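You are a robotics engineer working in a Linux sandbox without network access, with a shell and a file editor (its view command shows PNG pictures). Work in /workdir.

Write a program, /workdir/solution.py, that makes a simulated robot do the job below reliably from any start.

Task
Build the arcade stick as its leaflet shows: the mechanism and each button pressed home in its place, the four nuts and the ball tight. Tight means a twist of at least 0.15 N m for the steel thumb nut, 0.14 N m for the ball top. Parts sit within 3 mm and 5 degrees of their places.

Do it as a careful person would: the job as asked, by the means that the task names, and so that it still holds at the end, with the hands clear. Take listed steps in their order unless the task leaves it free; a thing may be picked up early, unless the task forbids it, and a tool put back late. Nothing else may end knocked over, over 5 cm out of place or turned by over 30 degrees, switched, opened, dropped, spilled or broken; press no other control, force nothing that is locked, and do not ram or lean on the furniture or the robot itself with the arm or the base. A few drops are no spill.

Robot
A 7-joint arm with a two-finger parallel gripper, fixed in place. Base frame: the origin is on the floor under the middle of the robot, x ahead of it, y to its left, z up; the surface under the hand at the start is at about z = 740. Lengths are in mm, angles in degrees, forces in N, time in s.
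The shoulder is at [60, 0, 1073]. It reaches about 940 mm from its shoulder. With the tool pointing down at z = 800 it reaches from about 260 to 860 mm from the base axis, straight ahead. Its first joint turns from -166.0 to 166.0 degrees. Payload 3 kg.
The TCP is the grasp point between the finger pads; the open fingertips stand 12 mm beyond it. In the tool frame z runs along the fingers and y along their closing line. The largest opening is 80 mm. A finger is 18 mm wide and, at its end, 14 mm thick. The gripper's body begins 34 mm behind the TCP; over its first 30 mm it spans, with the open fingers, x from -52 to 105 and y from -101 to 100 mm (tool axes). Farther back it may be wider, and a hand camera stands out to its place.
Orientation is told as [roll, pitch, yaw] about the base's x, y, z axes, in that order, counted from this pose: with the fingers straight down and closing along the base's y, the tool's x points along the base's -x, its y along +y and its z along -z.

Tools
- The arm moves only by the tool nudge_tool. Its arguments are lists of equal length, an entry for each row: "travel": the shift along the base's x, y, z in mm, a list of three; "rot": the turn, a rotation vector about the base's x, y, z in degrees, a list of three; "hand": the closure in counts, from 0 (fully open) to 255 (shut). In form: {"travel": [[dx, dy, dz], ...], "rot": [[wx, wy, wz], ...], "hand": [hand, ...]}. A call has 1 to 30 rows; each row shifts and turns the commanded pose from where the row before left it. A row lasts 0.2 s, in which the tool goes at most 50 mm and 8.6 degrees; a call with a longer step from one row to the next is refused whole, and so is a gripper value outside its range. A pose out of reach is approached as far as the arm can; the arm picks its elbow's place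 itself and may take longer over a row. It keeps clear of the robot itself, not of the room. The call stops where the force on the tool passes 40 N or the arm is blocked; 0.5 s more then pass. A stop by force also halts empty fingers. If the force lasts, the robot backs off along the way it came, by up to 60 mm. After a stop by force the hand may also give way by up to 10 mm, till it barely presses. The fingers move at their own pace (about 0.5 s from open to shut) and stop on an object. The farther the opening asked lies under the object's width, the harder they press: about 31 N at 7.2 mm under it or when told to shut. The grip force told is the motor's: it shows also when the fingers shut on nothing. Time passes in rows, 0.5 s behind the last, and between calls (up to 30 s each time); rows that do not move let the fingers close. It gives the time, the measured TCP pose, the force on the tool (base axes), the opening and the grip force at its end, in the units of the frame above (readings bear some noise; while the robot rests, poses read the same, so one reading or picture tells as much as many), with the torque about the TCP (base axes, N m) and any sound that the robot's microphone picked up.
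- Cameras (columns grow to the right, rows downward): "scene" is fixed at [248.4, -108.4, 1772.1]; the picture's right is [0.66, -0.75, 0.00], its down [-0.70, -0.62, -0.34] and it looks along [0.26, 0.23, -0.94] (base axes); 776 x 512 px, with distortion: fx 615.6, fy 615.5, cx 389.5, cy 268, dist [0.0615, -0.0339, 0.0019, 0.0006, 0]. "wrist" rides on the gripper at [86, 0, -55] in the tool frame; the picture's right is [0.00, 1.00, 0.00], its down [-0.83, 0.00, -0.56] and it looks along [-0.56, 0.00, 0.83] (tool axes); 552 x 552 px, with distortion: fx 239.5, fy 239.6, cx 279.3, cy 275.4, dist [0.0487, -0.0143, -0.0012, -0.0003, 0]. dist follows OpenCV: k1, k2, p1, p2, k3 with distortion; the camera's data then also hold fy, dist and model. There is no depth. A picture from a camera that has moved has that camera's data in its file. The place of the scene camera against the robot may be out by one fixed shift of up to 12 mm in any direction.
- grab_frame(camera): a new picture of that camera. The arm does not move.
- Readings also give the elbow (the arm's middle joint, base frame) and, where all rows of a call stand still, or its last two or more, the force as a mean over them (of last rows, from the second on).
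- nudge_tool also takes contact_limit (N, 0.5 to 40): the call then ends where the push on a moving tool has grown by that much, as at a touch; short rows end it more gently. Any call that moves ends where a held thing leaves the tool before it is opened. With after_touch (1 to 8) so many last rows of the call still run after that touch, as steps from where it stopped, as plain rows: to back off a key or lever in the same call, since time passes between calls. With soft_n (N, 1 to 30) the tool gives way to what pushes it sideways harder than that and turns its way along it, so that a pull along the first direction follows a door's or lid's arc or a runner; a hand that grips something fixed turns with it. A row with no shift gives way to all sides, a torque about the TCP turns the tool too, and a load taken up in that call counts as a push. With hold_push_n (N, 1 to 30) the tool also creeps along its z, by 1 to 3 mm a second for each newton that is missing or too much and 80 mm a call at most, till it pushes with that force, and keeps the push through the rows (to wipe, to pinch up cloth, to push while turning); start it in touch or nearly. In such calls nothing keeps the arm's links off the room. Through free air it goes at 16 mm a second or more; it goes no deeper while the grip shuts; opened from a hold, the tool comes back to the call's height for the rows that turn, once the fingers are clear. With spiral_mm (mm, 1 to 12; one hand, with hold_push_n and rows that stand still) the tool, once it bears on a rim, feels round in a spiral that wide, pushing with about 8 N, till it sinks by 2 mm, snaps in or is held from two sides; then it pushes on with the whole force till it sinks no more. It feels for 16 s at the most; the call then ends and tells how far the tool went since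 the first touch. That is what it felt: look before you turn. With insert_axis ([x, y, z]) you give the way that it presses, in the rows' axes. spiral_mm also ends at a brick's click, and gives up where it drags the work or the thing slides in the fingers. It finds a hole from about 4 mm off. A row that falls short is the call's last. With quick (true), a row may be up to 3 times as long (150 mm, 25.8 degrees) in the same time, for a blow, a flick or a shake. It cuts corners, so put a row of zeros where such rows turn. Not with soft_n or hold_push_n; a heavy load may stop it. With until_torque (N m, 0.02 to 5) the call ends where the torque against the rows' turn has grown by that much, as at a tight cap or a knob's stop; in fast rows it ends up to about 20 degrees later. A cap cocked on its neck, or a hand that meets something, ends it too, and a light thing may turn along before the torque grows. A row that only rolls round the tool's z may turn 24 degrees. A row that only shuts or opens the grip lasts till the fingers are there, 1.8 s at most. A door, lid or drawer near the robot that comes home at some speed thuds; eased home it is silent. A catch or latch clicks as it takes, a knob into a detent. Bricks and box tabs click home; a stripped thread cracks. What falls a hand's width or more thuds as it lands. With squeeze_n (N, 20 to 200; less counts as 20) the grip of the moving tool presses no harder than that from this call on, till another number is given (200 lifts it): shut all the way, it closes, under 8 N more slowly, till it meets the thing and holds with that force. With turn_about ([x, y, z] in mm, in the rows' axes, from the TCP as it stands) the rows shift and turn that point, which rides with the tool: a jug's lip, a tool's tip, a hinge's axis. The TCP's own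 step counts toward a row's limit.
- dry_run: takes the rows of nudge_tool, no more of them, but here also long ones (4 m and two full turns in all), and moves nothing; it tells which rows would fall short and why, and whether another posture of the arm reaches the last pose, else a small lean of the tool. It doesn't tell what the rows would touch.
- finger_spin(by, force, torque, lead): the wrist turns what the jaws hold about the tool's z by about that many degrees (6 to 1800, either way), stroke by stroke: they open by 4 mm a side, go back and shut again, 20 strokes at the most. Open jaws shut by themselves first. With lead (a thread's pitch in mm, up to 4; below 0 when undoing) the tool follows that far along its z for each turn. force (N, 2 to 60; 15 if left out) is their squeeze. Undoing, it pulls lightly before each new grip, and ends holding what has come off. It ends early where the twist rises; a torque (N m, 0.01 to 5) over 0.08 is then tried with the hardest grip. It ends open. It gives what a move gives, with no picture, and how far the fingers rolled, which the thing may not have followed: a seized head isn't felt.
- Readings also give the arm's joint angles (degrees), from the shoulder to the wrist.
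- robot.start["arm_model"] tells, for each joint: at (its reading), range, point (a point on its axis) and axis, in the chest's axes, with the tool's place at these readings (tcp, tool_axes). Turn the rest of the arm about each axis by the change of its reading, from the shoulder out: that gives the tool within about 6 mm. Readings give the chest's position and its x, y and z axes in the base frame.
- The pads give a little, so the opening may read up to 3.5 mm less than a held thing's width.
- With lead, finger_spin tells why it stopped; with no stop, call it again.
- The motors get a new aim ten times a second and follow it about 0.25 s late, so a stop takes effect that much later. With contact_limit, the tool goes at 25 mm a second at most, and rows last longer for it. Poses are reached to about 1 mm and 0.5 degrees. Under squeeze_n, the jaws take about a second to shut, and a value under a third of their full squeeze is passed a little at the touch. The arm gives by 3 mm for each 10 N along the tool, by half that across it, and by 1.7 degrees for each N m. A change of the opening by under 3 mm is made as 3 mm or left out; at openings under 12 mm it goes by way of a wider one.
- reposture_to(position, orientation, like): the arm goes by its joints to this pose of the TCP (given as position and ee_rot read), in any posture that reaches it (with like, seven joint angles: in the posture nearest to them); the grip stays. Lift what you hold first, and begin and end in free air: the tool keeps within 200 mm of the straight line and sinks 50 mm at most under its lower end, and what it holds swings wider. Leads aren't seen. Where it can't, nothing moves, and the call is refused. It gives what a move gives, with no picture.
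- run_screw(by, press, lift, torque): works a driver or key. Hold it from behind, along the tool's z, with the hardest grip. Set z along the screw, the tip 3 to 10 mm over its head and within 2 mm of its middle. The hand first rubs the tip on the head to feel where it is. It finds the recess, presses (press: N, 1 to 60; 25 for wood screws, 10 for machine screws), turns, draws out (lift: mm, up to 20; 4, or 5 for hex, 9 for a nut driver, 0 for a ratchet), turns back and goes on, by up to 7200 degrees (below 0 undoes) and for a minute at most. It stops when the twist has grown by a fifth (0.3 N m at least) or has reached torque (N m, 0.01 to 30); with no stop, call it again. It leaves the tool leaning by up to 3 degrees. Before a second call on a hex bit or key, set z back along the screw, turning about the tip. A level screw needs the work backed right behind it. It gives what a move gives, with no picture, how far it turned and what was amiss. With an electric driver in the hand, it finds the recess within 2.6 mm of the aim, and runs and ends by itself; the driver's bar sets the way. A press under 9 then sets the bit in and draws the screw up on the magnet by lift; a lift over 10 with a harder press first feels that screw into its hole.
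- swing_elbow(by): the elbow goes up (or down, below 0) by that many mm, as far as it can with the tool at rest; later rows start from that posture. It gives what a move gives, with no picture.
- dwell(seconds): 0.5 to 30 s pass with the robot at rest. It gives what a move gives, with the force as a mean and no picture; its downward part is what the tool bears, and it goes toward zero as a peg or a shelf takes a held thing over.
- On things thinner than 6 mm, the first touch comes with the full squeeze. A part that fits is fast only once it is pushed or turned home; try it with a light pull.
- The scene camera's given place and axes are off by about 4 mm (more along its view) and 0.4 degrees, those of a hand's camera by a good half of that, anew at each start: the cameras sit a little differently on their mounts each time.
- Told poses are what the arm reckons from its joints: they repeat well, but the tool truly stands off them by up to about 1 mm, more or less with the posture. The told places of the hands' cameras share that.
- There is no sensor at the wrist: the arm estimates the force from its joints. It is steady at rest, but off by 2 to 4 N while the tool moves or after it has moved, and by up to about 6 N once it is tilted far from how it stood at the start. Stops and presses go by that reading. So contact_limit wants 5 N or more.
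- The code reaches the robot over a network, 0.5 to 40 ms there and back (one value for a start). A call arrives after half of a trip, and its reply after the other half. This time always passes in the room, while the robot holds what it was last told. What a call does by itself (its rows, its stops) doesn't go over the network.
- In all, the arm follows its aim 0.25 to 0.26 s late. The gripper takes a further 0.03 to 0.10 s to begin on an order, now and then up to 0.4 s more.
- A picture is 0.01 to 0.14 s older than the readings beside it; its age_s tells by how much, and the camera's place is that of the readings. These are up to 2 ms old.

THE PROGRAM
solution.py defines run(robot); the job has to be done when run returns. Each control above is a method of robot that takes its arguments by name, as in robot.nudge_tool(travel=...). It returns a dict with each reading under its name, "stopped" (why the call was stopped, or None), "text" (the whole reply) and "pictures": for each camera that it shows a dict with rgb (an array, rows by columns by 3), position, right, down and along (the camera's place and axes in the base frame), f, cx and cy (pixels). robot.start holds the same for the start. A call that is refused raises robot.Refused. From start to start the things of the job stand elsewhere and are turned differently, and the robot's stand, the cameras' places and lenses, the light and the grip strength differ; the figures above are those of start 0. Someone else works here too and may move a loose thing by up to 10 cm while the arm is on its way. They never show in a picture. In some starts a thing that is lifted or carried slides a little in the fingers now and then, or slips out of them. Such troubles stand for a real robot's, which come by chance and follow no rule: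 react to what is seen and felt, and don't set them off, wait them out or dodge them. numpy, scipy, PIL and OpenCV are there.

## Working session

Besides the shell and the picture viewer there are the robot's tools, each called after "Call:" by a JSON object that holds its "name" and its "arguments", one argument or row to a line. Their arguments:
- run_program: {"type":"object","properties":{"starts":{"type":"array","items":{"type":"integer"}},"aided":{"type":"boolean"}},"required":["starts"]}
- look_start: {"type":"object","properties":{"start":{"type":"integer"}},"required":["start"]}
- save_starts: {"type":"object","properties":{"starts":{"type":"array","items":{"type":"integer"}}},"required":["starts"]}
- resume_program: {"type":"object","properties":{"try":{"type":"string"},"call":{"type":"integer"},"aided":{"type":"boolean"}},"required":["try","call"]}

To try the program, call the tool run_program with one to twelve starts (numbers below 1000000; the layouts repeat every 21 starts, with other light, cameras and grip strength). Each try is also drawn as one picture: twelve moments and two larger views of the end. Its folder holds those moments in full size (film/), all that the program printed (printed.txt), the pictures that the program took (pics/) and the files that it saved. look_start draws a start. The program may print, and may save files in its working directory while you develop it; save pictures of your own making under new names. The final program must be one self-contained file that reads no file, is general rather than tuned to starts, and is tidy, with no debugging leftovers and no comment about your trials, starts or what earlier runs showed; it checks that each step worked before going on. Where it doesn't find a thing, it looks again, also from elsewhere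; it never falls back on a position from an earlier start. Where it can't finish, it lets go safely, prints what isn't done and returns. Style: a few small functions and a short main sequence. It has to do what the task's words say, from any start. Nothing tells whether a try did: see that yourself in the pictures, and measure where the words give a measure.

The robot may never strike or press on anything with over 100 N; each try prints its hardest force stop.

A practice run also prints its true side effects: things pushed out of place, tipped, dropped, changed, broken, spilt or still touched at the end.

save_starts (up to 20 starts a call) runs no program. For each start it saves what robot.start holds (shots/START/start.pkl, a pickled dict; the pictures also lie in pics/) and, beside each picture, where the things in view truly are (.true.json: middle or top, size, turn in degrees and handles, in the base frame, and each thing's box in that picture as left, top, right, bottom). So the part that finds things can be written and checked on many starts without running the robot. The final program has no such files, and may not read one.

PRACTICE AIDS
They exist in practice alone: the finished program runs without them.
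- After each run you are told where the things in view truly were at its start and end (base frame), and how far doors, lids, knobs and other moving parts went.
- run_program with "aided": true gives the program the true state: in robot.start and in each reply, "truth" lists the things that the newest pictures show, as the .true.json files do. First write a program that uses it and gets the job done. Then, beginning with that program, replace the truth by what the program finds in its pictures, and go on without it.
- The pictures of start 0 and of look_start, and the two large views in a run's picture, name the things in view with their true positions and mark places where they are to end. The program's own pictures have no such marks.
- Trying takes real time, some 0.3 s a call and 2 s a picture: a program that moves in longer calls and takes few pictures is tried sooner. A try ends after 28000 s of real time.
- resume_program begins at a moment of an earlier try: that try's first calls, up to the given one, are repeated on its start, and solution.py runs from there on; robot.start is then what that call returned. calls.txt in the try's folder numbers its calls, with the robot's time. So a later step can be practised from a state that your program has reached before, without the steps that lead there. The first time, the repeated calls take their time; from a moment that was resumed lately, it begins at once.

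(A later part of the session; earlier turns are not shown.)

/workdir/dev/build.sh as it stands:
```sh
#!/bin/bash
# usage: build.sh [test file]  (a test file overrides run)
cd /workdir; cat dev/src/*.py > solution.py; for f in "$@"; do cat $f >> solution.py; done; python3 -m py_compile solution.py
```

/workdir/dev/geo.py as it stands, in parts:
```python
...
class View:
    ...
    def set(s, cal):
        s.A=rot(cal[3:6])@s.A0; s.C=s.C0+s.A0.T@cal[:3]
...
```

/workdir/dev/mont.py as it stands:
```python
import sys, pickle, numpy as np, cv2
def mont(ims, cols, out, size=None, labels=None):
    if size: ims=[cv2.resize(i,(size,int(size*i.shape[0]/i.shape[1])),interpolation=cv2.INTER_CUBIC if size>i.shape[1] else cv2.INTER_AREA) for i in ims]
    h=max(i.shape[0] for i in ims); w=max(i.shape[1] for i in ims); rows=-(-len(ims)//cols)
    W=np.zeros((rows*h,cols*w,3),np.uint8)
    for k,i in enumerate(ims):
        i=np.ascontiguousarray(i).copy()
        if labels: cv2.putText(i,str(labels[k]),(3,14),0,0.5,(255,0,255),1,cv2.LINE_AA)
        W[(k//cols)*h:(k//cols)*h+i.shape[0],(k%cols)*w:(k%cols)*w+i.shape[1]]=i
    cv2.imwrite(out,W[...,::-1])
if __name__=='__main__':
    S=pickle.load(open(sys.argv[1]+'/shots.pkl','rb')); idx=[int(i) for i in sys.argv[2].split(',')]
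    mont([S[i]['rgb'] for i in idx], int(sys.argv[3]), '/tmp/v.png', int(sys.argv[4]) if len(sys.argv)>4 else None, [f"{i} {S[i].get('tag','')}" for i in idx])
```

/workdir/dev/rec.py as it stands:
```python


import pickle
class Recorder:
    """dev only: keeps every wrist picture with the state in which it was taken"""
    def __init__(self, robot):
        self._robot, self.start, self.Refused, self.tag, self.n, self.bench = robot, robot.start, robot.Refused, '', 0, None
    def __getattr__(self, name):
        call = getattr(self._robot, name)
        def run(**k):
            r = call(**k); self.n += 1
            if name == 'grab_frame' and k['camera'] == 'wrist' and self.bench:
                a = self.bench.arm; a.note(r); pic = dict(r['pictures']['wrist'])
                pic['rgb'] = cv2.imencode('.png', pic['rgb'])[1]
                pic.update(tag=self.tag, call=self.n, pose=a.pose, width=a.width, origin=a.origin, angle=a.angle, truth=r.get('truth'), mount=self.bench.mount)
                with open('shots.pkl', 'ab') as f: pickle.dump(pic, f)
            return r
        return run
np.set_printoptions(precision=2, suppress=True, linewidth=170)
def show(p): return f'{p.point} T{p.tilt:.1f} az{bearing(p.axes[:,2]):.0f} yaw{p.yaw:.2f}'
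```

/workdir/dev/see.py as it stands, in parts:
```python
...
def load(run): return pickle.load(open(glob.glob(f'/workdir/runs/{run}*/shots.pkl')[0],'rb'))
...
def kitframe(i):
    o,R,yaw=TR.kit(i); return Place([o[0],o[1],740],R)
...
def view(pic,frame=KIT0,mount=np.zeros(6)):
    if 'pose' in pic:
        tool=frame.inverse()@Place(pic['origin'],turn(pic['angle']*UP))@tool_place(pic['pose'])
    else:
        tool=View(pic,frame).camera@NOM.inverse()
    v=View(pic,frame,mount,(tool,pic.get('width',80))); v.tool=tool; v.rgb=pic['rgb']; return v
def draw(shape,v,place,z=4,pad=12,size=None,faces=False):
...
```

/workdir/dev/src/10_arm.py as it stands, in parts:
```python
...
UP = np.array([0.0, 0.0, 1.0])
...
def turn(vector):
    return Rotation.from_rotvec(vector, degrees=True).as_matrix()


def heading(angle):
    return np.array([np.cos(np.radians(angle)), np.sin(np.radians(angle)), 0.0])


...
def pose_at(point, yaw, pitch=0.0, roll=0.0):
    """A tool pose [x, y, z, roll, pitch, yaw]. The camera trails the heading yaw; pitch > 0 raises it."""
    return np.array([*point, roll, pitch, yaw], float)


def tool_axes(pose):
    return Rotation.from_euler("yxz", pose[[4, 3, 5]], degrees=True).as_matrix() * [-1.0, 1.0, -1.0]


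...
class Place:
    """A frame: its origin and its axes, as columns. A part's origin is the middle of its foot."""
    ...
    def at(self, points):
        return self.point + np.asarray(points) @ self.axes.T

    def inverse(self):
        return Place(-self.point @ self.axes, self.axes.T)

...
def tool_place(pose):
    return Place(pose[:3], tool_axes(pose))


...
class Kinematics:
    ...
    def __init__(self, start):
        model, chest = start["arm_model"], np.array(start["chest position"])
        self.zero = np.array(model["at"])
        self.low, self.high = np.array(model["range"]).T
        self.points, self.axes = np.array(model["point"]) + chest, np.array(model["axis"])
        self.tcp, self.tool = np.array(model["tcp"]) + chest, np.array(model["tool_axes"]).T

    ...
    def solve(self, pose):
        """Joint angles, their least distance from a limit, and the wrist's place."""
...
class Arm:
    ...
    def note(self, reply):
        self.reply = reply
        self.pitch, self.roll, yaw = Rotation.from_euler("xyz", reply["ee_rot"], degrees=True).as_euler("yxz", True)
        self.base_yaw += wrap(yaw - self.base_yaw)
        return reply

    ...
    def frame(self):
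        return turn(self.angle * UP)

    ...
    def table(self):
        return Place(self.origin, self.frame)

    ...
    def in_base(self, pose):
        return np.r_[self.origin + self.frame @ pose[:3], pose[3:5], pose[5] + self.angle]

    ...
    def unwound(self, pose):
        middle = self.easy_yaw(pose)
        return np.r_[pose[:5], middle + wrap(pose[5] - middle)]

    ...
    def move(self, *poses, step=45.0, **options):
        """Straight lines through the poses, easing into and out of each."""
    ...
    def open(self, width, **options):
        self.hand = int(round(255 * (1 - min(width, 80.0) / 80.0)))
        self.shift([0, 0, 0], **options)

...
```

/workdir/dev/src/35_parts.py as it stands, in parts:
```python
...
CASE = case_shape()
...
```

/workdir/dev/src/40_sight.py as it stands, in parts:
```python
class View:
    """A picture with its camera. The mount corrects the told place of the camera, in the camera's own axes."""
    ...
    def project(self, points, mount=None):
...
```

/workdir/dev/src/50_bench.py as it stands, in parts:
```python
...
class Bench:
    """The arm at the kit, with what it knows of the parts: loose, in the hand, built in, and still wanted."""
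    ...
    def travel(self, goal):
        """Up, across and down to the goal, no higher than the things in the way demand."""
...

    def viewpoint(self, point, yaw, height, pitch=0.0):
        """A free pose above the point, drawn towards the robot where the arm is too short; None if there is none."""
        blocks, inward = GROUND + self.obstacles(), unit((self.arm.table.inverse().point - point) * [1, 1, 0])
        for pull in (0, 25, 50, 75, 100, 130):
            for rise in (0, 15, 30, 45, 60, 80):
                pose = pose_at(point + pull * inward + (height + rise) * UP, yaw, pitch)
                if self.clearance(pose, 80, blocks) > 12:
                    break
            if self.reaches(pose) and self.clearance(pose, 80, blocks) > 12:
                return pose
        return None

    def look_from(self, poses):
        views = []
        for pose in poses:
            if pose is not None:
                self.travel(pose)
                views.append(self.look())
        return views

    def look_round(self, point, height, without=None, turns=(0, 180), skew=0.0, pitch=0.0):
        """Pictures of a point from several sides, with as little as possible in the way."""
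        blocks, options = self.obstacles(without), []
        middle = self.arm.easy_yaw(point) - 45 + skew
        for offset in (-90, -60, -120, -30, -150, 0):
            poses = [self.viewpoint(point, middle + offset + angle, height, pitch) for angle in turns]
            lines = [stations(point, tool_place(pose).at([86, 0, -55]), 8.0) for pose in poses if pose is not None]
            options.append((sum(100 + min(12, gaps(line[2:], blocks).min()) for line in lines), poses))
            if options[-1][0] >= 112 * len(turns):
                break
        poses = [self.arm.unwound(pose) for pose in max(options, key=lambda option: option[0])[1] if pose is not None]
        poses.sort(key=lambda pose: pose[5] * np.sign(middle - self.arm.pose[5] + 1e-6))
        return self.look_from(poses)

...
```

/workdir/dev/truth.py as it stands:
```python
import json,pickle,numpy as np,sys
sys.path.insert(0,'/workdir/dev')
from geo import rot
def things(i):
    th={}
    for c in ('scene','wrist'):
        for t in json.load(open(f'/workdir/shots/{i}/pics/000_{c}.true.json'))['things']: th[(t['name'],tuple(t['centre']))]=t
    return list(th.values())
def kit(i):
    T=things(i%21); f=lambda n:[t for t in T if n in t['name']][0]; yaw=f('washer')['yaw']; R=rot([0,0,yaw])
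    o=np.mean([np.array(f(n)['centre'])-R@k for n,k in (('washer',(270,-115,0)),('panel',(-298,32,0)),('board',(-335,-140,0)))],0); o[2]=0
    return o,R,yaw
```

Call:
{"name": "run_program", "arguments": {
  "starts": [3,19],
  "aided": true
}}

```text
start 3: the program crashed; ended at 1 s after 3 calls; force stops 0; side effects: none; picture: runs/012_start3/film.png
truly, at the start (base frame, mm): encoder board middle [28.0, 742.0, 769.0], turned -45.0 degrees; control panel middle [176.0, 838.0, 777.0], turned -45.0 degrees; shaft sleeve middle [371.0, 361.0, 771.0], turned 111.0 degrees; dust washer middle [474.0, 332.0, 764.0], turned -45.0 degrees; joystick mechanism middle [129.0, 663.0, 775.0], turned 109.0 degrees; ball top middle [801.0, 339.0, 756.0], turned 0.0 degrees; steel thumb nut middle [209.0, 582.0, 756.0], turned -70.0 degrees; steel thumb nut middle [257.0, 540.0, 756.0], turned -99.0 degrees; steel thumb nut middle [345.0, 468.0, 756.0], turned 24.0 degrees; steel thumb nut middle [321.0, 443.0, 756.0], turned -45.0 degrees; arcade button middle [588.0, 370.0, 770.0], turned -45.0 degrees; arcade button middle [549.0, 552.0, 768.0], turned 111.0 degrees; arcade button middle [571.0, 303.0, 768.0], turned -142.0 degrees; arcade button middle [542.0, 415.0, 770.0], turned -45.0 degrees; arcade button middle [589.0, 462.0, 770.0], turned -45.0 degrees; arcade button middle [430.0, 280.0, 768.0], turned -120.0 degrees
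truly, at the end (base frame, mm): encoder board middle [28.0, 742.0, 769.0], turned -45.0 degrees; control panel middle [176.0, 838.0, 777.0], turned -45.0 degrees; shaft sleeve middle [371.0, 361.0, 771.0], turned 111.0 degrees; dust washer middle [474.0, 332.0, 764.0], turned -45.0 degrees; joystick mechanism middle [129.0, 663.0, 775.0], turned 109.0 degrees; ball top middle [801.0, 339.0, 756.0], turned 0.0 degrees; steel thumb nut middle [209.0, 582.0, 756.0], turned -70.0 degrees; steel thumb nut middle [257.0, 540.0, 756.0], turned -99.0 degrees; steel thumb nut middle [345.0, 468.0, 756.0], turned 24.0 degrees; steel thumb nut middle [321.0, 443.0, 756.0], turned -45.0 degrees; arcade button middle [588.0, 370.0, 770.0], turned -45.0 degrees; arcade button middle [549.0, 552.0, 768.0], turned 111.0 degrees; arcade button middle [571.0, 303.0, 768.0], turned -142.0 degrees; arcade button middle [542.0, 415.0, 770.0], turned -45.0 degrees; arcade button middle [589.0, 462.0, 770.0], turned -45.0 degrees; arcade button middle [430.0, 280.0, 768.0], turned -120.0 degrees
Traceback (most recent call last):
  File "solution.py", line 775, in run
    robot.tag = 'kit'; glimpse_kit(b); measure_kit(b)
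                       ~~~~~~~~~~~^^^
  File "solution.py", line 727, in glimpse_kit
    views = [View(bench.robot.grab_frame(camera="scene")["pictures"]["scene"], arm.table), bench.look()]
                                                                                           ~~~~~~~~~~^^
  File "solution.py", line 644, in look
    reply = self.arm.note(self.robot.grab_frame(camera="wrist"))
                          ~~~~~~~~~~~~~~~~~~~~~^^^^^^^^^^^^^^^^
  File "solution.py", line 765, in run
    a = self.bench.arm; a.note(r); pic = dict(r['pictures']['wrist'])
                        ~~~~~~^^^
  File "solution.py", line 132, in note
    self.pitch, self.roll, yaw = Rotation.from_euler("xyz", reply["ee_rot"], degrees=True).as_euler("yxz", True)
                                                            ~~~~~^^^^^^^^^^
KeyError: 'ee_rot'

start 19: the program crashed; ended at 1 s after 3 calls; force stops 0; side effects: none; picture: runs/012_start19/film.png
truly, at the start (base frame, mm): encoder board middle [445.0, 505.0, 769.0], turned -90.0 degrees; control panel middle [617.0, 468.0, 777.0], turned -90.0 degrees; shaft sleeve middle [699.0, -211.0, 771.0], turned -103.0 degrees; dust washer middle [470.0, -100.0, 764.0], turned -90.0 degrees; joystick mechanism middle [446.0, 341.0, 775.0], turned -172.0 degrees; ball top middle [561.0, -324.0, 757.0], turned 82.0 degrees; steel thumb nut middle [440.0, 254.0, 756.0], turned -90.0 degrees; steel thumb nut middle [440.0, 198.0, 756.0], turned -90.0 degrees; steel thumb nut middle [440.0, 142.0, 756.0], turned -90.0 degrees; steel thumb nut middle [440.0, 86.0, 756.0], turned -90.0 degrees; arcade button middle [577.0, -154.0, 770.0], turned -90.0 degrees; arcade button middle [713.0, 82.0, 768.0], turned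 111.0 degrees; arcade button middle [643.0, -218.0, 770.0], turned -90.0 degrees; arcade button middle [577.0, -90.0, 770.0], turned -90.0 degrees; arcade button middle [526.0, -86.0, 768.0], turned -6.0 degrees; arcade button middle [419.0, 16.0, 768.0], turned 157.0 degrees
truly, at the end (base frame, mm): encoder board middle [445.0, 505.0, 769.0], turned -90.0 degrees; control panel middle [617.0, 468.0, 777.0], turned -90.0 degrees; shaft sleeve middle [699.0, -211.0, 771.0], turned -103.0 degrees; dust washer middle [470.0, -100.0, 764.0], turned -90.0 degrees; joystick mechanism middle [446.0, 341.0, 775.0], turned -172.0 degrees; ball top middle [561.0, -324.0, 757.0], turned 82.0 degrees; steel thumb nut middle [440.0, 254.0, 756.0], turned -90.0 degrees; steel thumb nut middle [440.0, 198.0, 756.0], turned -90.0 degrees; steel thumb nut middle [440.0, 142.0, 756.0], turned -90.0 degrees; steel thumb nut middle [440.0, 86.0, 756.0], turned -90.0 degrees; arcade button middle [577.0, -154.0, 770.0], turned -90.0 degrees; arcade button middle [713.0, 82.0, 768.0], turned 111.0 degrees; arcade button middle [643.0, -218.0, 770.0], turned -90.0 degrees; arcade button middle [577.0, -90.0, 770.0], turned -90.0 degrees; arcade button middle [526.0, -86.0, 768.0], turned -6.0 degrees; arcade button middle [419.0, 16.0, 768.0], turned 157.0 degrees
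Traceback (most recent call last):
  File "solution.py", line 775, in run
    robot.tag = 'kit'; glimpse_kit(b); measure_kit(b)
                       ~~~~~~~~~~~^^^
  File "solution.py", line 727, in glimpse_kit
    views = [View(bench.robot.grab_frame(camera="scene")["pictures"]["scene"], arm.table), bench.look()]
                                                                                           ~~~~~~~~~~^^
  File "solution.py", line 644, in look
    reply = self.arm.note(self.robot.grab_frame(camera="wrist"))
                          ~~~~~~~~~~~~~~~~~~~~~^^^^^^^^^^^^^^^^
  File "solution.py", line 765, in run
    a = self.bench.arm; a.note(r); pic = dict(r['pictures']['wrist'])
                        ~~~~~~^^^
  File "solution.py", line 132, in note
    self.pitch, self.roll, yaw = Rotation.from_euler("xyz", reply["ee_rot"], degrees=True).as_euler("yxz", True)
                                                            ~~~~~^^^^^^^^^^
KeyError: 'ee_rot'
```

```bash
cd /workdir && python3 - <<'E'
s=open('dev/src/50_bench.py').read()
s=s.replace('''        reply = self.arm.note(self.robot.grab_frame(camera="wrist"))
        tool = frame.inverse() @ tool_place(self.arm.pose)
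        return View(reply["pictures"]["wrist"], self.arm.table @ frame, self.mount, (tool, self.arm.width))''','''        picture, tool = self.robot.grab_frame(camera="wrist")["pictures"]["wrist"], tool_place(self.arm.pose)
        return View(picture, self.arm.table @ frame, self.mount, (frame.inverse() @ tool, self.arm.width))''')
open('dev/src/50_bench.py','w').write(s)
s=open('dev/rec.py').read()
s=s.replace("a = self.bench.arm; a.note(r); pic","a = self.bench.arm; pic")
open('dev/rec.py','w').write(s)
E
dev/build.sh dev/rec.py /tmp/t.py; wc -l dev/src/*
```

```text
  212 dev/src/10_arm.py
   62 dev/src/20_room.py
  110 dev/src/30_shapes.py
  113 dev/src/35_parts.py
  133 dev/src/40_sight.py
  121 dev/src/50_bench.py
  751 total
```

Call:
{"name": "run_program", "arguments": {
  "starts": [3],
  "aided": true
}}

```text
start 3: the program crashed; ended at 54 s after 44 calls; force stops 0; side effects: none; picture: runs/013_start3/film.png
truly, at the start (base frame, mm): encoder board middle [28.0, 742.0, 769.0], turned -45.0 degrees; control panel middle [176.0, 838.0, 777.0], turned -45.0 degrees; shaft sleeve middle [371.0, 361.0, 771.0], turned 111.0 degrees; dust washer middle [474.0, 332.0, 764.0], turned -45.0 degrees; joystick mechanism middle [129.0, 663.0, 775.0], turned 109.0 degrees; ball top middle [801.0, 339.0, 756.0], turned 0.0 degrees; steel thumb nut middle [209.0, 582.0, 756.0], turned -70.0 degrees; steel thumb nut middle [257.0, 540.0, 756.0], turned -99.0 degrees; steel thumb nut middle [345.0, 468.0, 756.0], turned 24.0 degrees; steel thumb nut middle [321.0, 443.0, 756.0], turned -45.0 degrees; arcade button middle [588.0, 370.0, 770.0], turned -45.0 degrees; arcade button middle [549.0, 552.0, 768.0], turned 111.0 degrees; arcade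 button middle [571.0, 303.0, 768.0], turned -142.0 degrees; arcade button middle [542.0, 415.0, 770.0], turned -45.0 degrees; arcade button middle [589.0, 462.0, 770.0], turned -45.0 degrees; arcade button middle [430.0, 280.0, 768.0], turned -120.0 degrees
truly, at the end (base frame, mm): encoder board middle [28.0, 742.0, 769.0], turned -45.0 degrees; control panel middle [176.0, 838.0, 777.0], turned -45.0 degrees; shaft sleeve middle [371.0, 361.0, 771.0], turned 111.0 degrees; joystick mechanism middle [129.0, 663.0, 775.0], turned 109.0 degrees; ball top middle [801.0, 339.0, 756.0], turned 0.0 degrees; steel thumb nut middle [209.0, 582.0, 756.0], turned -70.0 degrees; steel thumb nut middle [257.0, 540.0, 756.0], turned -99.0 degrees; steel thumb nut middle [345.0, 468.0, 756.0], turned 24.0 degrees; steel thumb nut middle [321.0, 443.0, 756.0], turned -45.0 degrees; arcade button middle [549.0, 552.0, 768.0], turned 111.0 degrees; arcade button middle [430.0, 280.0, 768.0], turned -120.0 degrees; plywood housing middle [364.0, 605.0, 782.0], turned -45.0 degrees; arcade stick kit board middle [343.0, 583.0, 757.0], turned -45.0 degrees; arcade stick leaflet middle [544.0, 795.0, 873.0], turned -46.0 degrees
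[364.2  604.52 740.  ] -45.03 [0.73 0.37 1.94 0.14 0.09 0.03]
Traceback (most recent call last):
  File "solution.py", line 777, in run
    b.look_from([b.viewpoint(np.array([x, 10., 0]), 90, 245, 22) for x in (-300, -100, 100, 290, 450)])
    ~~~~~~~~~~~^^^^^^^^^^^^^^^^^^^^^^^^^^^^^^^^^^^^^^^^^^^^^^^^^^^^^^^^^^^^^^^^^^^^^^^^^^^^^^^^^^^^^^^^
  File "solution.py", line 698, in look_from
    self.travel(pose)
    ~~~~~~~~~~~^^^^^^
  File "solution.py", line 680, in travel
    raise Failed("a pose was out of reach")
<run_path>.Failed: a pose was out of reach
```

```bash
cd /workdir && tail -n 12 runs/013_start3/calls.txt | cut -c1-420; cat >> dev/see.py <<'E'
def shots(run):
    out=[]
    with open(glob.glob(f'/workdir/runs/{run}*/shots.pkl')[0],'rb') as f:
        while f.peek():
            s=pickle.load(f); s['rgb']=cv2.imdecode(s['rgb'],1); out.append(s)
    return out
def frame_of(s): return Place(s['origin'],turn(s['angle']*UP))
def vw(s,frame=None,mount=None): return view(s,frame or frame_of(s),s['mount'] if mount is None else mount)
class Fake:
    def __init__(s,i): s.start=pickle.load(open(f'/workdir/shots/{i}/start.pkl','rb'))
def bench_at(i):
    b=Bench(Fake(i)); k=kitframe(i); b.arm.origin,b.arm.angle=k.point,k.yaw; return b
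E
cat > /tmp/a.py <<'E'
exec(open('/workdir/dev/see.py').read())
b=bench_at(3)
for x in (-300,-100,100,290,450):
    p=b.viewpoint(np.array([x, 10., 0]), 90, 245, 22); print(p, b.arm.kinematics.solve(b.arm.in_base(b.arm.unwound(p)))[:2])
print(b.arm.kinematics.low,b.arm.kinematics.high)
E
python3 /tmp/a.py
```

```text
33 36.1 s grab_frame
34 42.2 s nudge_tool
35 46.5 s nudge_tool
36 47.2 s nudge_tool
37 48.1 s nudge_tool
38 48.8 s nudge_tool
39 49.7 s nudge_tool
40 50.4 s nudge_tool
41 51.3 s nudge_tool
42 52.0 s nudge_tool
43 53.0 s nudge_tool
44 53.7 s nudge_tool
[-243.98  -72.84  245.      0.     22.     90.  ] (array([ 78.37,  63.87,   4.81,  28.84,   8.77, 105.11,  37.14]), np.float64(22.843043509309638))
[-90.95 -13.3  245.     0.    22.    90.  ] (array([66.67, 49.43,  2.67, 54.02,  6.7 , 96.78, 23.37]), np.float64(48.02042153059646))
[100.  10. 245.   0.  22.  90.] (array([53.17, 40.31,  0.83, 69.3 ,  2.79, 92.14,  8.47]), np.float64(58.686736611557436))
[290.  10. 245.   0.  22.  90.] (array([39.3 , 39.2 , -0.55, 71.14, -1.97, 91.54, -5.87]), np.float64(59.7974981843587))
[450.  10. 245.   0.  22.  90.] (array([ 28.17,  49.09,  -2.05,  54.44,  -5.31,  97.4 , -18.18]), np.float64(48.44267826204824))
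[-164.  -99. -164.    6. -164.  -33. -209.] [164.  99. 164. 174. 164. 179. 119.]
```

```bash
cd /workdir && cat > /tmp/t2.py <<'E'
def run(robot):
    b = Bench(robot); a = b.arm; a.origin, a.angle = np.array([364.2, 604.5, 740]), -45.0
    def dry(p):
        p = a.unwound(p); s = a.pose
        path = np.linspace(s, p, 6); ax = [tool_axes(q) for q in path]
        rot = np.array([Rotation.from_matrix(y @ x.T).as_rotvec(degrees=True) for x, y in zip(ax, ax[1:])]) @ a.frame.T
        return robot.dry_run(travel=(np.diff(path[:, :3], axis=0) @ a.frame.T).tolist(), rot=rot.tolist(), hand=[0] * 5)
    r = dry(pose_at((-244, -73, 245), 90, 22)); print({k: v for k, v in r.items()})
    r = dry(pose_at((-300, 73, 245), 90, 22)); print(r['text'])
    b.travel(pose_at((0, -50, 245), 90, 22))
    p = a.unwound(pose_at((-244, -73, 245), 90, 22)); a.move(p); print(a.pose, a.reply['text'])
    a.move(p); print(a.pose, a.reply['joint angles'])
    b.travel(pose_at((0, -50, 245), 90, 0))
    for z, pitch in ((30, 0), (135, 0), (245, 22), (30, -20), (30, -33), (30, 30), (30, 57)):
        lo, hi = 500, 1100
        for _ in range(8):
            m = (lo + hi) / 2; p = pose_at(a.table.inverse().at(m * heading(60) + [0, 0, 740 + z]), 105, pitch)
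            t = dry(p)['text']
            if 'short' in t and 'no row' not in t.lower(): hi = m
            else: lo = m
        p = pose_at(a.table.inverse().at(lo * heading(60) + [0, 0, 740 + z]), 105, pitch)
        print(z, pitch, lo, a.kinematics.solve(a.in_base(p))[:2])
E
dev/build.sh dev/rec.py /tmp/t2.py
```

```text
(no output)
```

Call:
{"name": "run_program", "arguments": {
  "starts": [3]
}}

```text
start 3: the program ran to its end; ended at 14 s after 69 calls; force stops 0; side effects: none; picture: runs/014_start3/film.png
truly, at the start (base frame, mm): encoder board middle [28.0, 742.0, 769.0], turned -45.0 degrees; control panel middle [176.0, 838.0, 777.0], turned -45.0 degrees; shaft sleeve middle [371.0, 361.0, 771.0], turned 111.0 degrees; dust washer middle [474.0, 332.0, 764.0], turned -45.0 degrees; joystick mechanism middle [129.0, 663.0, 775.0], turned 109.0 degrees; ball top middle [801.0, 339.0, 756.0], turned 0.0 degrees; steel thumb nut middle [209.0, 582.0, 756.0], turned -70.0 degrees; steel thumb nut middle [257.0, 540.0, 756.0], turned -99.0 degrees; steel thumb nut middle [345.0, 468.0, 756.0], turned 24.0 degrees; steel thumb nut middle [321.0, 443.0, 756.0], turned -45.0 degrees; arcade button middle [588.0, 370.0, 770.0], turned -45.0 degrees; arcade button middle [549.0, 552.0, 768.0], turned 111.0 degrees; arcade button middle [571.0, 303.0, 768.0], turned -142.0 degrees; arcade button middle [542.0, 415.0, 770.0], turned -45.0 degrees; arcade button middle [589.0, 462.0, 770.0], turned -45.0 degrees; arcade button middle [430.0, 280.0, 768.0], turned -120.0 degrees
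truly, at the end (base frame, mm): encoder board middle [28.0, 742.0, 769.0], turned -45.0 degrees; control panel middle [176.0, 838.0, 777.0], turned -45.0 degrees; shaft sleeve middle [371.0, 361.0, 771.0], turned 111.0 degrees; dust washer middle [474.0, 332.0, 764.0], turned -45.0 degrees; joystick mechanism middle [129.0, 663.0, 775.0], turned 109.0 degrees; ball top middle [801.0, 339.0, 756.0], turned 0.0 degrees; steel thumb nut middle [209.0, 582.0, 756.0], turned -70.0 degrees; steel thumb nut middle [257.0, 540.0, 756.0], turned -99.0 degrees; steel thumb nut middle [345.0, 468.0, 756.0], turned 24.0 degrees; steel thumb nut middle [321.0, 443.0, 756.0], turned -45.0 degrees; arcade button middle [588.0, 370.0, 770.0], turned -45.0 degrees; arcade button middle [549.0, 552.0, 768.0], turned 111.0 degrees; arcade button middle [571.0, 303.0, 768.0], turned -142.0 degrees; arcade button middle [542.0, 415.0, 770.0], turned -45.0 degrees; arcade button middle [589.0, 462.0, 770.0], turned -45.0 degrees; arcade button middle [430.0, 280.0, 768.0], turned -120.0 degrees
{'stopped': None, 'text': 'every row is in reach', 'every row is in reach': '', 'pictures': {}}
would fall short: row 4, 5 (row 4: the arm is stretched; short by 26.0 mm and 2.0 degrees; no clear posture reaches the last pose from here)
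[-244.09  -73.11  245.5     0.09   21.9    90.16] t: 8.5
position: [139.9, 725.4, 985.5]
ee_rot: [0.1, 21.9, 45.2]
contact_force: [-0.6, -0.4, 2.3]
moment: [0.2, -0.31, 0.03]
width: 80.0
finger_force: 0.0
joint angles: [80.1, 64.5, -1.2, 27.4, 13.8, 105.9, 36.0]
elbow: [116.1, 316.0, 1134.1]
joints allow a turn about the tool's z of: [0.0, 0.0]
chest position: [0.0, 0.0, 1073.1]
chest axes: [[1.0, 0.0001, 0.0], [-0.0001, 1.0, 0.0], [0.0, 0.0, 1.0]]
[-244.02  -74.18  244.4     0.09   22.     90.16] [78.9, 62.6, 3.0, 31.1, 10.3, 104.2, 36.5]
30 0 830.46875 (array([63.7 , 83.05,  0.02, 26.76, -0.02, 70.09,  3.71]), np.float64(15.950958482761266))
135 0 837.5 (array([63.67, 74.69,  0.02, 26.75, -0.02, 78.4 ,  3.68]), np.float64(20.74522679537205))
245 22 741.40625 (array([ 63.54,  64.45,   0.6 ,  26.74,   0.98, 110.51,   4.07]), -90.0)
30 -20 889.0625 (array([63.89, 86.49, -0.87, 26.74, -0.67, 46.73,  4.36]), np.float64(12.50763399376254))
30 -33 912.5 (array([64.04, 90.23, -1.86, 25.65, -1.24, 31.19,  5.46]), np.float64(8.765080409518177))
30 30 717.96875 (array([ 63.43,  81.71,   1.  ,  26.8 ,   0.95, 101.25,   3.78]), np.float64(17.287417321390933))
30 57 614.84375 (array([ 63.1 ,  84.67,   1.96,  26.75,   2.07, 125.26,   4.63]), np.float64(14.325700005782721))
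```

```bash
cd /workdir
python3 - <<'E'
s=open('dev/src/10_arm.py').read()
s=s.replace('''        self.low, self.high = np.array(model["range"]).T
''','''        self.low, self.high = np.array(model["range"]).T
        self.low[3] = 33.0      # with the elbow any straighter, the arm is as good as stretched
''')
open('dev/src/10_arm.py','w').write(s)
s=open('dev/src/50_bench.py').read()
s=s.replace("def viewpoint(self, point, yaw, height, pitch=0.0):","def viewpoint(self, point, yaw, height):").replace("(height + rise) * UP, yaw, pitch)","(height + rise) * UP, yaw)")
s=s.replace(", skew=0.0, pitch=0.0):",", skew=0.0):").replace("height, pitch) for angle","height) for angle")
open('dev/src/50_bench.py','w').write(s)
s=open('/tmp/t.py').read()
s=s.replace("    b.look_from([b.viewpoint(np.array([x, 10., 0]), 90, 245, 22) for x in (-300, -100, 100, 290, 450)])","    for x, y in ((-290, -50), (0, -30), (330, 0)): b.look_round(np.array([x, y, 80.]), 150)")
open('/tmp/t.py','w').write(s)
E
dev/build.sh dev/rec.py /tmp/t.py
```

```text
(no output)
```

Call:
{"name": "run_program", "arguments": {
  "starts": [3,19,11,16],
  "aided": true
}}

```text
start 3: the program ran to its end; ended at 124 s after 101 calls; force stops 0; side effects: none; picture: runs/015_start3/film.png
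truly, at the start (base frame, mm): encoder board middle [28.0, 742.0, 769.0], turned -45.0 degrees; control panel middle [176.0, 838.0, 777.0], turned -45.0 degrees; shaft sleeve middle [371.0, 361.0, 771.0], turned 111.0 degrees; dust washer middle [474.0, 332.0, 764.0], turned -45.0 degrees; joystick mechanism middle [129.0, 663.0, 775.0], turned 109.0 degrees; ball top middle [801.0, 339.0, 756.0], turned 0.0 degrees; steel thumb nut middle [209.0, 582.0, 756.0], turned -70.0 degrees; steel thumb nut middle [257.0, 540.0, 756.0], turned -99.0 degrees; steel thumb nut middle [345.0, 468.0, 756.0], turned 24.0 degrees; steel thumb nut middle [321.0, 443.0, 756.0], turned -45.0 degrees; arcade button middle [588.0, 370.0, 770.0], turned -45.0 degrees; arcade button middle [549.0, 552.0, 768.0], turned 111.0 degrees; arcade button middle [571.0, 303.0, 768.0], turned -142.0 degrees; arcade button middle [542.0, 415.0, 770.0], turned -45.0 degrees; arcade button middle [589.0, 462.0, 770.0], turned -45.0 degrees; arcade button middle [430.0, 280.0, 768.0], turned -120.0 degrees
truly, at the end (base frame, mm): encoder board middle [28.0, 742.0, 769.0], turned -45.0 degrees; control panel middle [176.0, 838.0, 777.0], turned -45.0 degrees; shaft sleeve middle [371.0, 361.0, 771.0], turned 111.0 degrees; dust washer middle [474.0, 332.0, 764.0], turned -45.0 degrees; joystick mechanism middle [129.0, 663.0, 775.0], turned 109.0 degrees; ball top middle [801.0, 339.0, 756.0], turned 0.0 degrees; steel thumb nut middle [209.0, 582.0, 756.0], turned -70.0 degrees; steel thumb nut middle [257.0, 540.0, 756.0], turned -99.0 degrees; steel thumb nut middle [345.0, 468.0, 756.0], turned 24.0 degrees; steel thumb nut middle [321.0, 443.0, 756.0], turned -45.0 degrees; arcade button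 middle [588.0, 370.0, 770.0], turned -45.0 degrees; arcade button middle [549.0, 552.0, 768.0], turned 111.0 degrees; arcade button middle [571.0, 303.0, 768.0], turned -142.0 degrees; arcade button middle [542.0, 415.0, 770.0], turned -45.0 degrees; arcade button middle [589.0, 462.0, 770.0], turned -45.0 degrees; arcade button middle [430.0, 280.0, 768.0], turned -120.0 degrees
[364.11 604.64 740.  ] -44.97 [ 0.96  0.6   1.98  0.15  0.03 -0.03]
failed arcade button [359.55 -67.16  28.  ] a pose was out of reach
failed steel thumb nut [ -30.09 -121.43   16.  ] a pose was out of reach
failed joystick mechanism [-207.58 -124.88   35.  ] a pose was out of reach
failed control panel [-298.01   32.14   37.  ] a pose was out of reach

start 19: the program crashed; ended at 61 s after 52 calls; force stops 0; side effects: none; picture: runs/015_start19/film.png
truly, at the start (base frame, mm): encoder board middle [445.0, 505.0, 769.0], turned -90.0 degrees; control panel middle [617.0, 468.0, 777.0], turned -90.0 degrees; shaft sleeve middle [699.0, -211.0, 771.0], turned -103.0 degrees; dust washer middle [470.0, -100.0, 764.0], turned -90.0 degrees; joystick mechanism middle [446.0, 341.0, 775.0], turned -172.0 degrees; ball top middle [561.0, -324.0, 757.0], turned 82.0 degrees; steel thumb nut middle [440.0, 254.0, 756.0], turned -90.0 degrees; steel thumb nut middle [440.0, 198.0, 756.0], turned -90.0 degrees; steel thumb nut middle [440.0, 142.0, 756.0], turned -90.0 degrees; steel thumb nut middle [440.0, 86.0, 756.0], turned -90.0 degrees; arcade button middle [577.0, -154.0, 770.0], turned -90.0 degrees; arcade button middle [713.0, 82.0, 768.0], turned 111.0 degrees; arcade button middle [643.0, -218.0, 770.0], turned -90.0 degrees; arcade button middle [577.0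, -90.0, 770.0], turned -90.0 degrees; arcade button middle [526.0, -86.0, 768.0], turned -6.0 degrees; arcade button middle [419.0, 16.0, 768.0], turned 157.0 degrees
truly, at the end (base frame, mm): encoder board middle [445.0, 505.0, 769.0], turned -90.0 degrees; control panel middle [617.0, 468.0, 777.0], turned -90.0 degrees; shaft sleeve middle [699.0, -211.0, 771.0], turned -103.0 degrees; dust washer middle [470.0, -100.0, 764.0], turned -90.0 degrees; joystick mechanism middle [446.0, 341.0, 775.0], turned -172.0 degrees; ball top middle [561.0, -324.0, 757.0], turned 82.0 degrees; steel thumb nut middle [440.0, 254.0, 756.0], turned -90.0 degrees; steel thumb nut middle [440.0, 198.0, 756.0], turned -90.0 degrees; steel thumb nut middle [440.0, 142.0, 756.0], turned -90.0 degrees; steel thumb nut middle [440.0, 86.0, 756.0], turned -90.0 degrees; arcade button middle [577.0, -154.0, 770.0], turned -90.0 degrees; arcade button middle [713.0, 82.0, 768.0], turned 111.0 degrees; arcade button middle [643.0, -218.0, 770.0], turned -90.0 degrees; arcade button middle [577.0, -90.0, 770.0], turned -90.0 degrees; arcade button middle [526.0, -86.0, 768.0], turned -6.0 degrees; arcade button middle [419.0, 16.0, 768.0], turned 157.0 degrees
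[584.38 169.74 740.  ] -89.71 [-0.22  0.9   0.44  0.45  0.31  0.22]
Traceback (most recent call last):
  File "solution.py", line 778, in run
    for x, y in ((-290, -50), (0, -30), (330, 0)): b.look_round(np.array([x, y, 80.]), 150)
                                                   ~~~~~~~~~~~~^^^^^^^^^^^^^^^^^^^^^^^^^^^^
  File "solution.py", line 715, in look_round
    return self.look_from(poses)
           ~~~~~~~~~~~~~~^^^^^^^
  File "solution.py", line 699, in look_from
    self.travel(pose)
    ~~~~~~~~~~~^^^^^^
  File "solution.py", line 681, in travel
    raise Failed("a pose was out of reach")
<run_path>.Failed: a pose was out of reach

start 11: the program crashed; ended at 55 s after 42 calls; force stops 0; side effects: none; picture: runs/015_start11/film.png
truly, at the start (base frame, mm): encoder board middle [64.0, 707.0, 769.0], turned -45.0 degrees; control panel middle [211.0, 803.0, 777.0], turned -45.0 degrees; shaft sleeve middle [770.0, 363.0, 771.0], turned 60.0 degrees; dust washer middle [509.0, 297.0, 764.0], turned -45.0 degrees; joystick mechanism middle [150.0, 625.0, 775.0], turned 150.0 degrees; ball top middle [431.0, 274.0, 767.0], turned -96.0 degrees; steel thumb nut middle [238.0, 526.0, 756.0], turned -45.0 degrees; steel thumb nut middle [292.0, 470.0, 756.0], turned -4.0 degrees; steel thumb nut middle [327.0, 447.0, 756.0], turned 145.0 degrees; steel thumb nut middle [358.0, 427.0, 756.0], turned 33.0 degrees; arcade button middle [623.0, 334.0, 770.0], turned -45.0 degrees; arcade button middle [765.0, 496.0, 757.0], turned -121.0 degrees; arcade button middle [715.0, 336.0, 770.0], turned -45.0 degrees; arcade button middle [578.0, 380.0, 770.0], turned -45.0 degrees; arcade button middle [557.0, 324.0, 768.0], turned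 -53.0 degrees; arcade button middle [447.0, 372.0, 768.0], turned 69.0 degrees
truly, at the end (base frame, mm): encoder board middle [64.0, 707.0, 769.0], turned -45.0 degrees; control panel middle [211.0, 803.0, 777.0], turned -45.0 degrees; shaft sleeve middle [770.0, 363.0, 771.0], turned 60.0 degrees; dust washer middle [509.0, 297.0, 764.0], turned -45.0 degrees; joystick mechanism middle [150.0, 625.0, 775.0], turned 150.0 degrees; ball top middle [431.0, 274.0, 767.0], turned -96.0 degrees; steel thumb nut middle [238.0, 526.0, 756.0], turned -45.0 degrees; steel thumb nut middle [292.0, 470.0, 756.0], turned -4.0 degrees; steel thumb nut middle [327.0, 447.0, 756.0], turned 145.0 degrees; steel thumb nut middle [358.0, 427.0, 756.0], turned 33.0 degrees; arcade button middle [623.0, 334.0, 770.0], turned -45.0 degrees; arcade button middle [715.0, 336.0, 770.0], turned -45.0 degrees; arcade button middle [578.0, 380.0, 770.0], turned -45.0 degrees; arcade button middle [557.0, 324.0, 768.0], turned -53.0 degrees; arcade button middle [447.0, 372.0, 768.0], turned 69.0 degrees; start button middle [670.0, 381.0, 770.0], turned -45.0 degrees
[402.58 565.9  740.  ] -45.16 [-0.58  0.04 -0.96 -0.08  0.06  0.08]
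Traceback (most recent call last):
  File "solution.py", line 778, in run
    for x, y in ((-290, -50), (0, -30), (330, 0)): b.look_round(np.array([x, y, 80.]), 150)
                                                   ~~~~~~~~~~~~^^^^^^^^^^^^^^^^^^^^^^^^^^^^
  File "solution.py", line 715, in look_round
    return self.look_from(poses)
           ~~~~~~~~~~~~~~^^^^^^^
  File "solution.py", line 699, in look_from
    self.travel(pose)
    ~~~~~~~~~~~^^^^^^
  File "solution.py", line 681, in travel
    raise Failed("a pose was out of reach")
<run_path>.Failed: a pose was out of reach

start 16: the program crashed; ended at 54 s after 46 calls; force stops 0; side effects: none; picture: runs/015_start16/film.png
truly, at the start (base frame, mm): encoder board middle [28.0, 601.0, 769.0], turned -45.0 degrees; control panel middle [176.0, 696.0, 777.0], turned -45.0 degrees; shaft sleeve middle [754.0, 201.0, 746.0], turned 45.0 degrees; dust washer middle [474.0, 191.0, 764.0], turned -45.0 degrees; joystick mechanism middle [121.0, 434.0, 764.0], turned 34.0 degrees; ball top middle [413.0, 269.0, 767.0], turned -72.0 degrees; steel thumb nut middle [203.0, 433.0, 756.0], turned 95.0 degrees; steel thumb nut middle [242.0, 380.0, 756.0], turned -45.0 degrees; steel thumb nut middle [281.0, 341.0, 756.0], turned -45.0 degrees; steel thumb nut middle [321.0, 301.0, 756.0], turned -45.0 degrees; arcade button middle [588.0, 228.0, 770.0], turned -45.0 degrees; arcade button middle [633.0, 378.0, 768.0], turned -100.0 degrees; arcade button middle [680.0, 230.0, 770.0], turned -45.0 degrees; arcade button middle [542.0, 274.0, 770.0], turned -45.0 degrees; arcade button middle [589.0, 320.0, 770.0], turned -45.0 degrees; arcade button middle [460.0, 103.0, 768.0], turned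 -168.0 degrees
truly, at the end (base frame, mm): encoder board middle [28.0, 601.0, 769.0], turned -45.0 degrees; control panel middle [176.0, 696.0, 777.0], turned -45.0 degrees; shaft sleeve middle [754.0, 201.0, 746.0], turned 45.0 degrees; dust washer middle [474.0, 191.0, 764.0], turned -45.0 degrees; joystick mechanism middle [121.0, 434.0, 764.0], turned 34.0 degrees; ball top middle [413.0, 269.0, 767.0], turned -72.0 degrees; steel thumb nut middle [203.0, 433.0, 756.0], turned 95.0 degrees; steel thumb nut middle [242.0, 380.0, 756.0], turned -45.0 degrees; steel thumb nut middle [281.0, 341.0, 756.0], turned -45.0 degrees; steel thumb nut middle [321.0, 301.0, 756.0], turned -45.0 degrees; arcade button middle [588.0, 228.0, 770.0], turned -45.0 degrees; arcade button middle [633.0, 378.0, 768.0], turned -100.0 degrees; arcade button middle [680.0, 230.0, 770.0], turned -45.0 degrees; arcade button middle [542.0, 274.0, 770.0], turned -45.0 degrees; arcade button middle [589.0, 320.0, 770.0], turned -45.0 degrees; arcade button middle [460.0, 103.0, 768.0], turned -168.0 degrees
[361.04 466.46 740.  ] -44.82 [-0.23  1.48  1.09  0.22  0.04  0.04]
Traceback (most recent call last):
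  File "solution.py", line 778, in run
    for x, y in ((-290, -50), (0, -30), (330, 0)): b.look_round(np.array([x, y, 80.]), 150)
                                                   ~~~~~~~~~~~~^^^^^^^^^^^^^^^^^^^^^^^^^^^^
  File "solution.py", line 715, in look_round
    return self.look_from(poses)
           ~~~~~~~~~~~~~~^^^^^^^
  File "solution.py", line 699, in look_from
    self.travel(pose)
    ~~~~~~~~~~~^^^^^^
  File "solution.py", line 681, in travel
    raise Failed("a pose was out of reach")
<run_path>.Failed: a pose was out of reach
```

```bash
cd /workdir && cat > /tmp/a.py <<'E'
exec(open('/workdir/dev/see.py').read())
for i in (11,16,19,3):
    S=shots(f'015_start{i}'); b=bench_at(i); print(i)
    for s in S[5:]: print('  ',s['tag'],s['call'],s['pose'].round(0), b.arm.kinematics.solve(b.arm.in_base(s['pose']))[0].round())
ims=[]
for i in (11,16):
    S=shots(f'015_start{i}'); f=frame_of(S[-1])
    for s in S[1:5]: ims.append(draw(CASE,vw(s,f,S[-1]['mount']),Place([0,0,0]),size=390))
mont(ims,4,'/tmp/v.png')
E
python3 /tmp/a.py; tail -n 12 runs/015_start11/calls.txt | tr '\n' ';'
```

```text
11
   kit 27 [ -0.   0. 190.  -0.   0. 270.] [  59.   28.    0.  100.    0.   51. -166.]
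   survey 31 [-290.  -50.  230.   -0.    0.  213.] [ 82.  42.  -0.  72.  -0.  66. -86.]
16
   kit 32 [  0.  -0. 190.   0.   0. 270.] [  57.   12.   -0.  126.   -0.   42. -168.]
   survey 35 [-290.  -50.  230.   -0.    0.  214.] [ 84.  21.  -0. 106.  -0.  53. -85.]
19
   kit 34 [  0.  -0. 190.   0.  -0. 270.] [  18.   12.    0.  126.    0.   43. -162.]
   survey 41 [-290.  -50.  230.    0.   -0.  221.] [ 44.  25.   0.  99.   0.  56. -87.]
3
   kit 26 [ -0.  -0. 190.   0.  -0. 270.] [  63.   31.   -0.   96.   -0.   53. -162.]
   survey 28 [-290.  -50.  230.   -0.   -0.  216.] [ 85.  51.   0.  57.   0.  73. -85.]
   survey 31 [-290.  -50.  230.    0.    0.   36.] [85. 51.  0. 57. -0. 73. 94.]
   survey 33 [  0. -30. 230.  -0.  -0.  15.] [ 64.  23.  -0. 102.  -0.  55.  94.]
   survey 37 [  0. -30. 230.  -0.  -0. 195.] [ 64.  23.   0. 103.   0.  54. -86.]
   survey 40 [330.   0. 230.  -0.   0. 167.] [ 35.  24.   0. 101.  -0.  55. -87.]
   survey 42 [330.   0. 230.  -0.   0. -13.] [ 34.  24.   0. 101.   0.  55.  92.]
   close 5 ball top 47 [487.  98.  81.   0.   0. -22.] [25. 65.  0. 52.  0. 63. 92.]
   close 5 ball top 51 [487.  98.  81.  -0.   0.  68.] [25. 66. -0. 51. -0. 63.  2.]
   close 5 ball top 58 [488.  98.  81.   0.  -0. 158.] [ 24.  66.   0.  51.   0.  63. -89.]
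   close 5 ball top 65 [488.  98.  82.   0.  -0. 248.] [  25.   66.   -0.   50.   -0.   64. -178.]
   close 12 arcade button 72 [359. -67.  94.   0.  -0. 163.] [ 31.  28.   0. 117.   0.  35. -88.]
31 37.1 s grab_frame;32 43.2 s nudge_tool;33 46.3 s nudge_tool;34 47.8 s nudge_tool;35 48.8 s nudge_tool;36 49.5 s nudge_tool;37 50.5 s nudge_tool;38 51.2 s nudge_tool;39 52.2 s nudge_tool;40 52.9 s nudge_tool;41 53.9 s nudge_tool;42 54.6 s nudge_tool;
```

View /tmp/v.png

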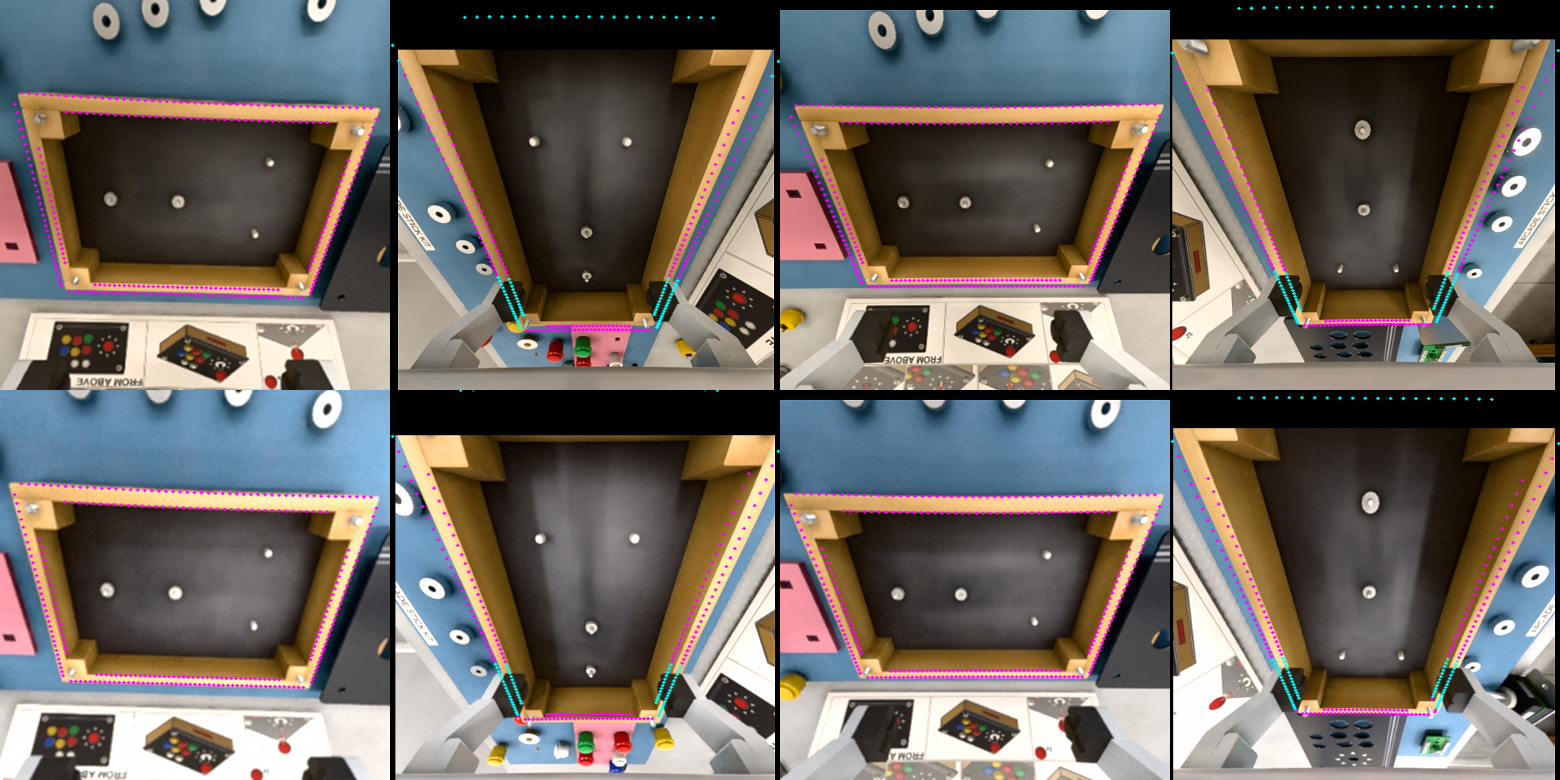

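```bash
cd /workdir && python3 - <<'E'
import sys; sys.path.insert(0,'dev')
import truth as TR, numpy as np, collections
D=collections.defaultdict(lambda: collections.defaultdict(list))
for i in range(40):
    for t in TR.things(i): D[t['name']][tuple(t['size'])].append(i)
for n,d in D.items(): print(n,{k:(sorted(set(v)) if len(set(v))<14 else len(set(v))) for k,v in d.items()})
E
cat > /tmp/a.py <<'E'
exec(open('/workdir/dev/see.py').read())
for i in (11,16,19,3):
    S=shots(f'015_start{i}'); k=kitframe(i).inverse()
    print(i,{t['name']:(k.at(t['centre']).round().tolist(),t['size']) for s in S for t in s['truth'] if t['name'][:3] in('ply','con') or 'kit b' in t['name']})
ims=[]
for i in (11,16,3):
    S=shots(f'015_start{i}'); f=kitframe(i)
    for s in S[3:6:2]:
        v=vw(s,f,S[-1]['mount']); X,Y=np.meshgrid(np.arange(-150,150,.5),np.arange(105,-105,-.5)); im=cv2.remap(v.rgb,np.float32(v.project(np.dstack([X,Y,X*0+63]))),None,cv2.INTER_CUBIC)
        for a,b in ((130.2,85.2),(120.7,75.7)): cv2.rectangle(im,(int(300-2*a),int(210-2*b)),(int(300+2*a),int(210+2*b)),(255,0,255),1)
        ims.append(im)
mont(ims,2,'/tmp/v.png')
E
python3 /tmp/a.py
```

```text
encoder board {(84.0, 46.0, 13.0): 40}
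control panel {(272.0, 186.0, 4.0): 40}
shaft sleeve {(13.0, 13.0, 40.0): 40}
dust washer {(38.0, 38.0, 2.0): 40}
joystick mechanism {(52.0, 90.0, 84.0): 40}
ball top {(35.0, 35.0, 33.0): 40}
steel thumb nut {(20.0, 20.0, 11.0): 40}
arcade button {(33.0, 33.0, 34.0): 40}
11 {'control panel': ([-298.0, 32.0, 37.0], [272.0, 186.0, 4.0])}
16 {'control panel': ([-298.0, 32.0, 37.0], [272.0, 186.0, 4.0])}
19 {'control panel': ([-298.0, 32.0, 37.0], [272.0, 186.0, 4.0])}
3 {'control panel': ([-298.0, 32.0, 37.0], [272.0, 186.0, 4.0])}
```

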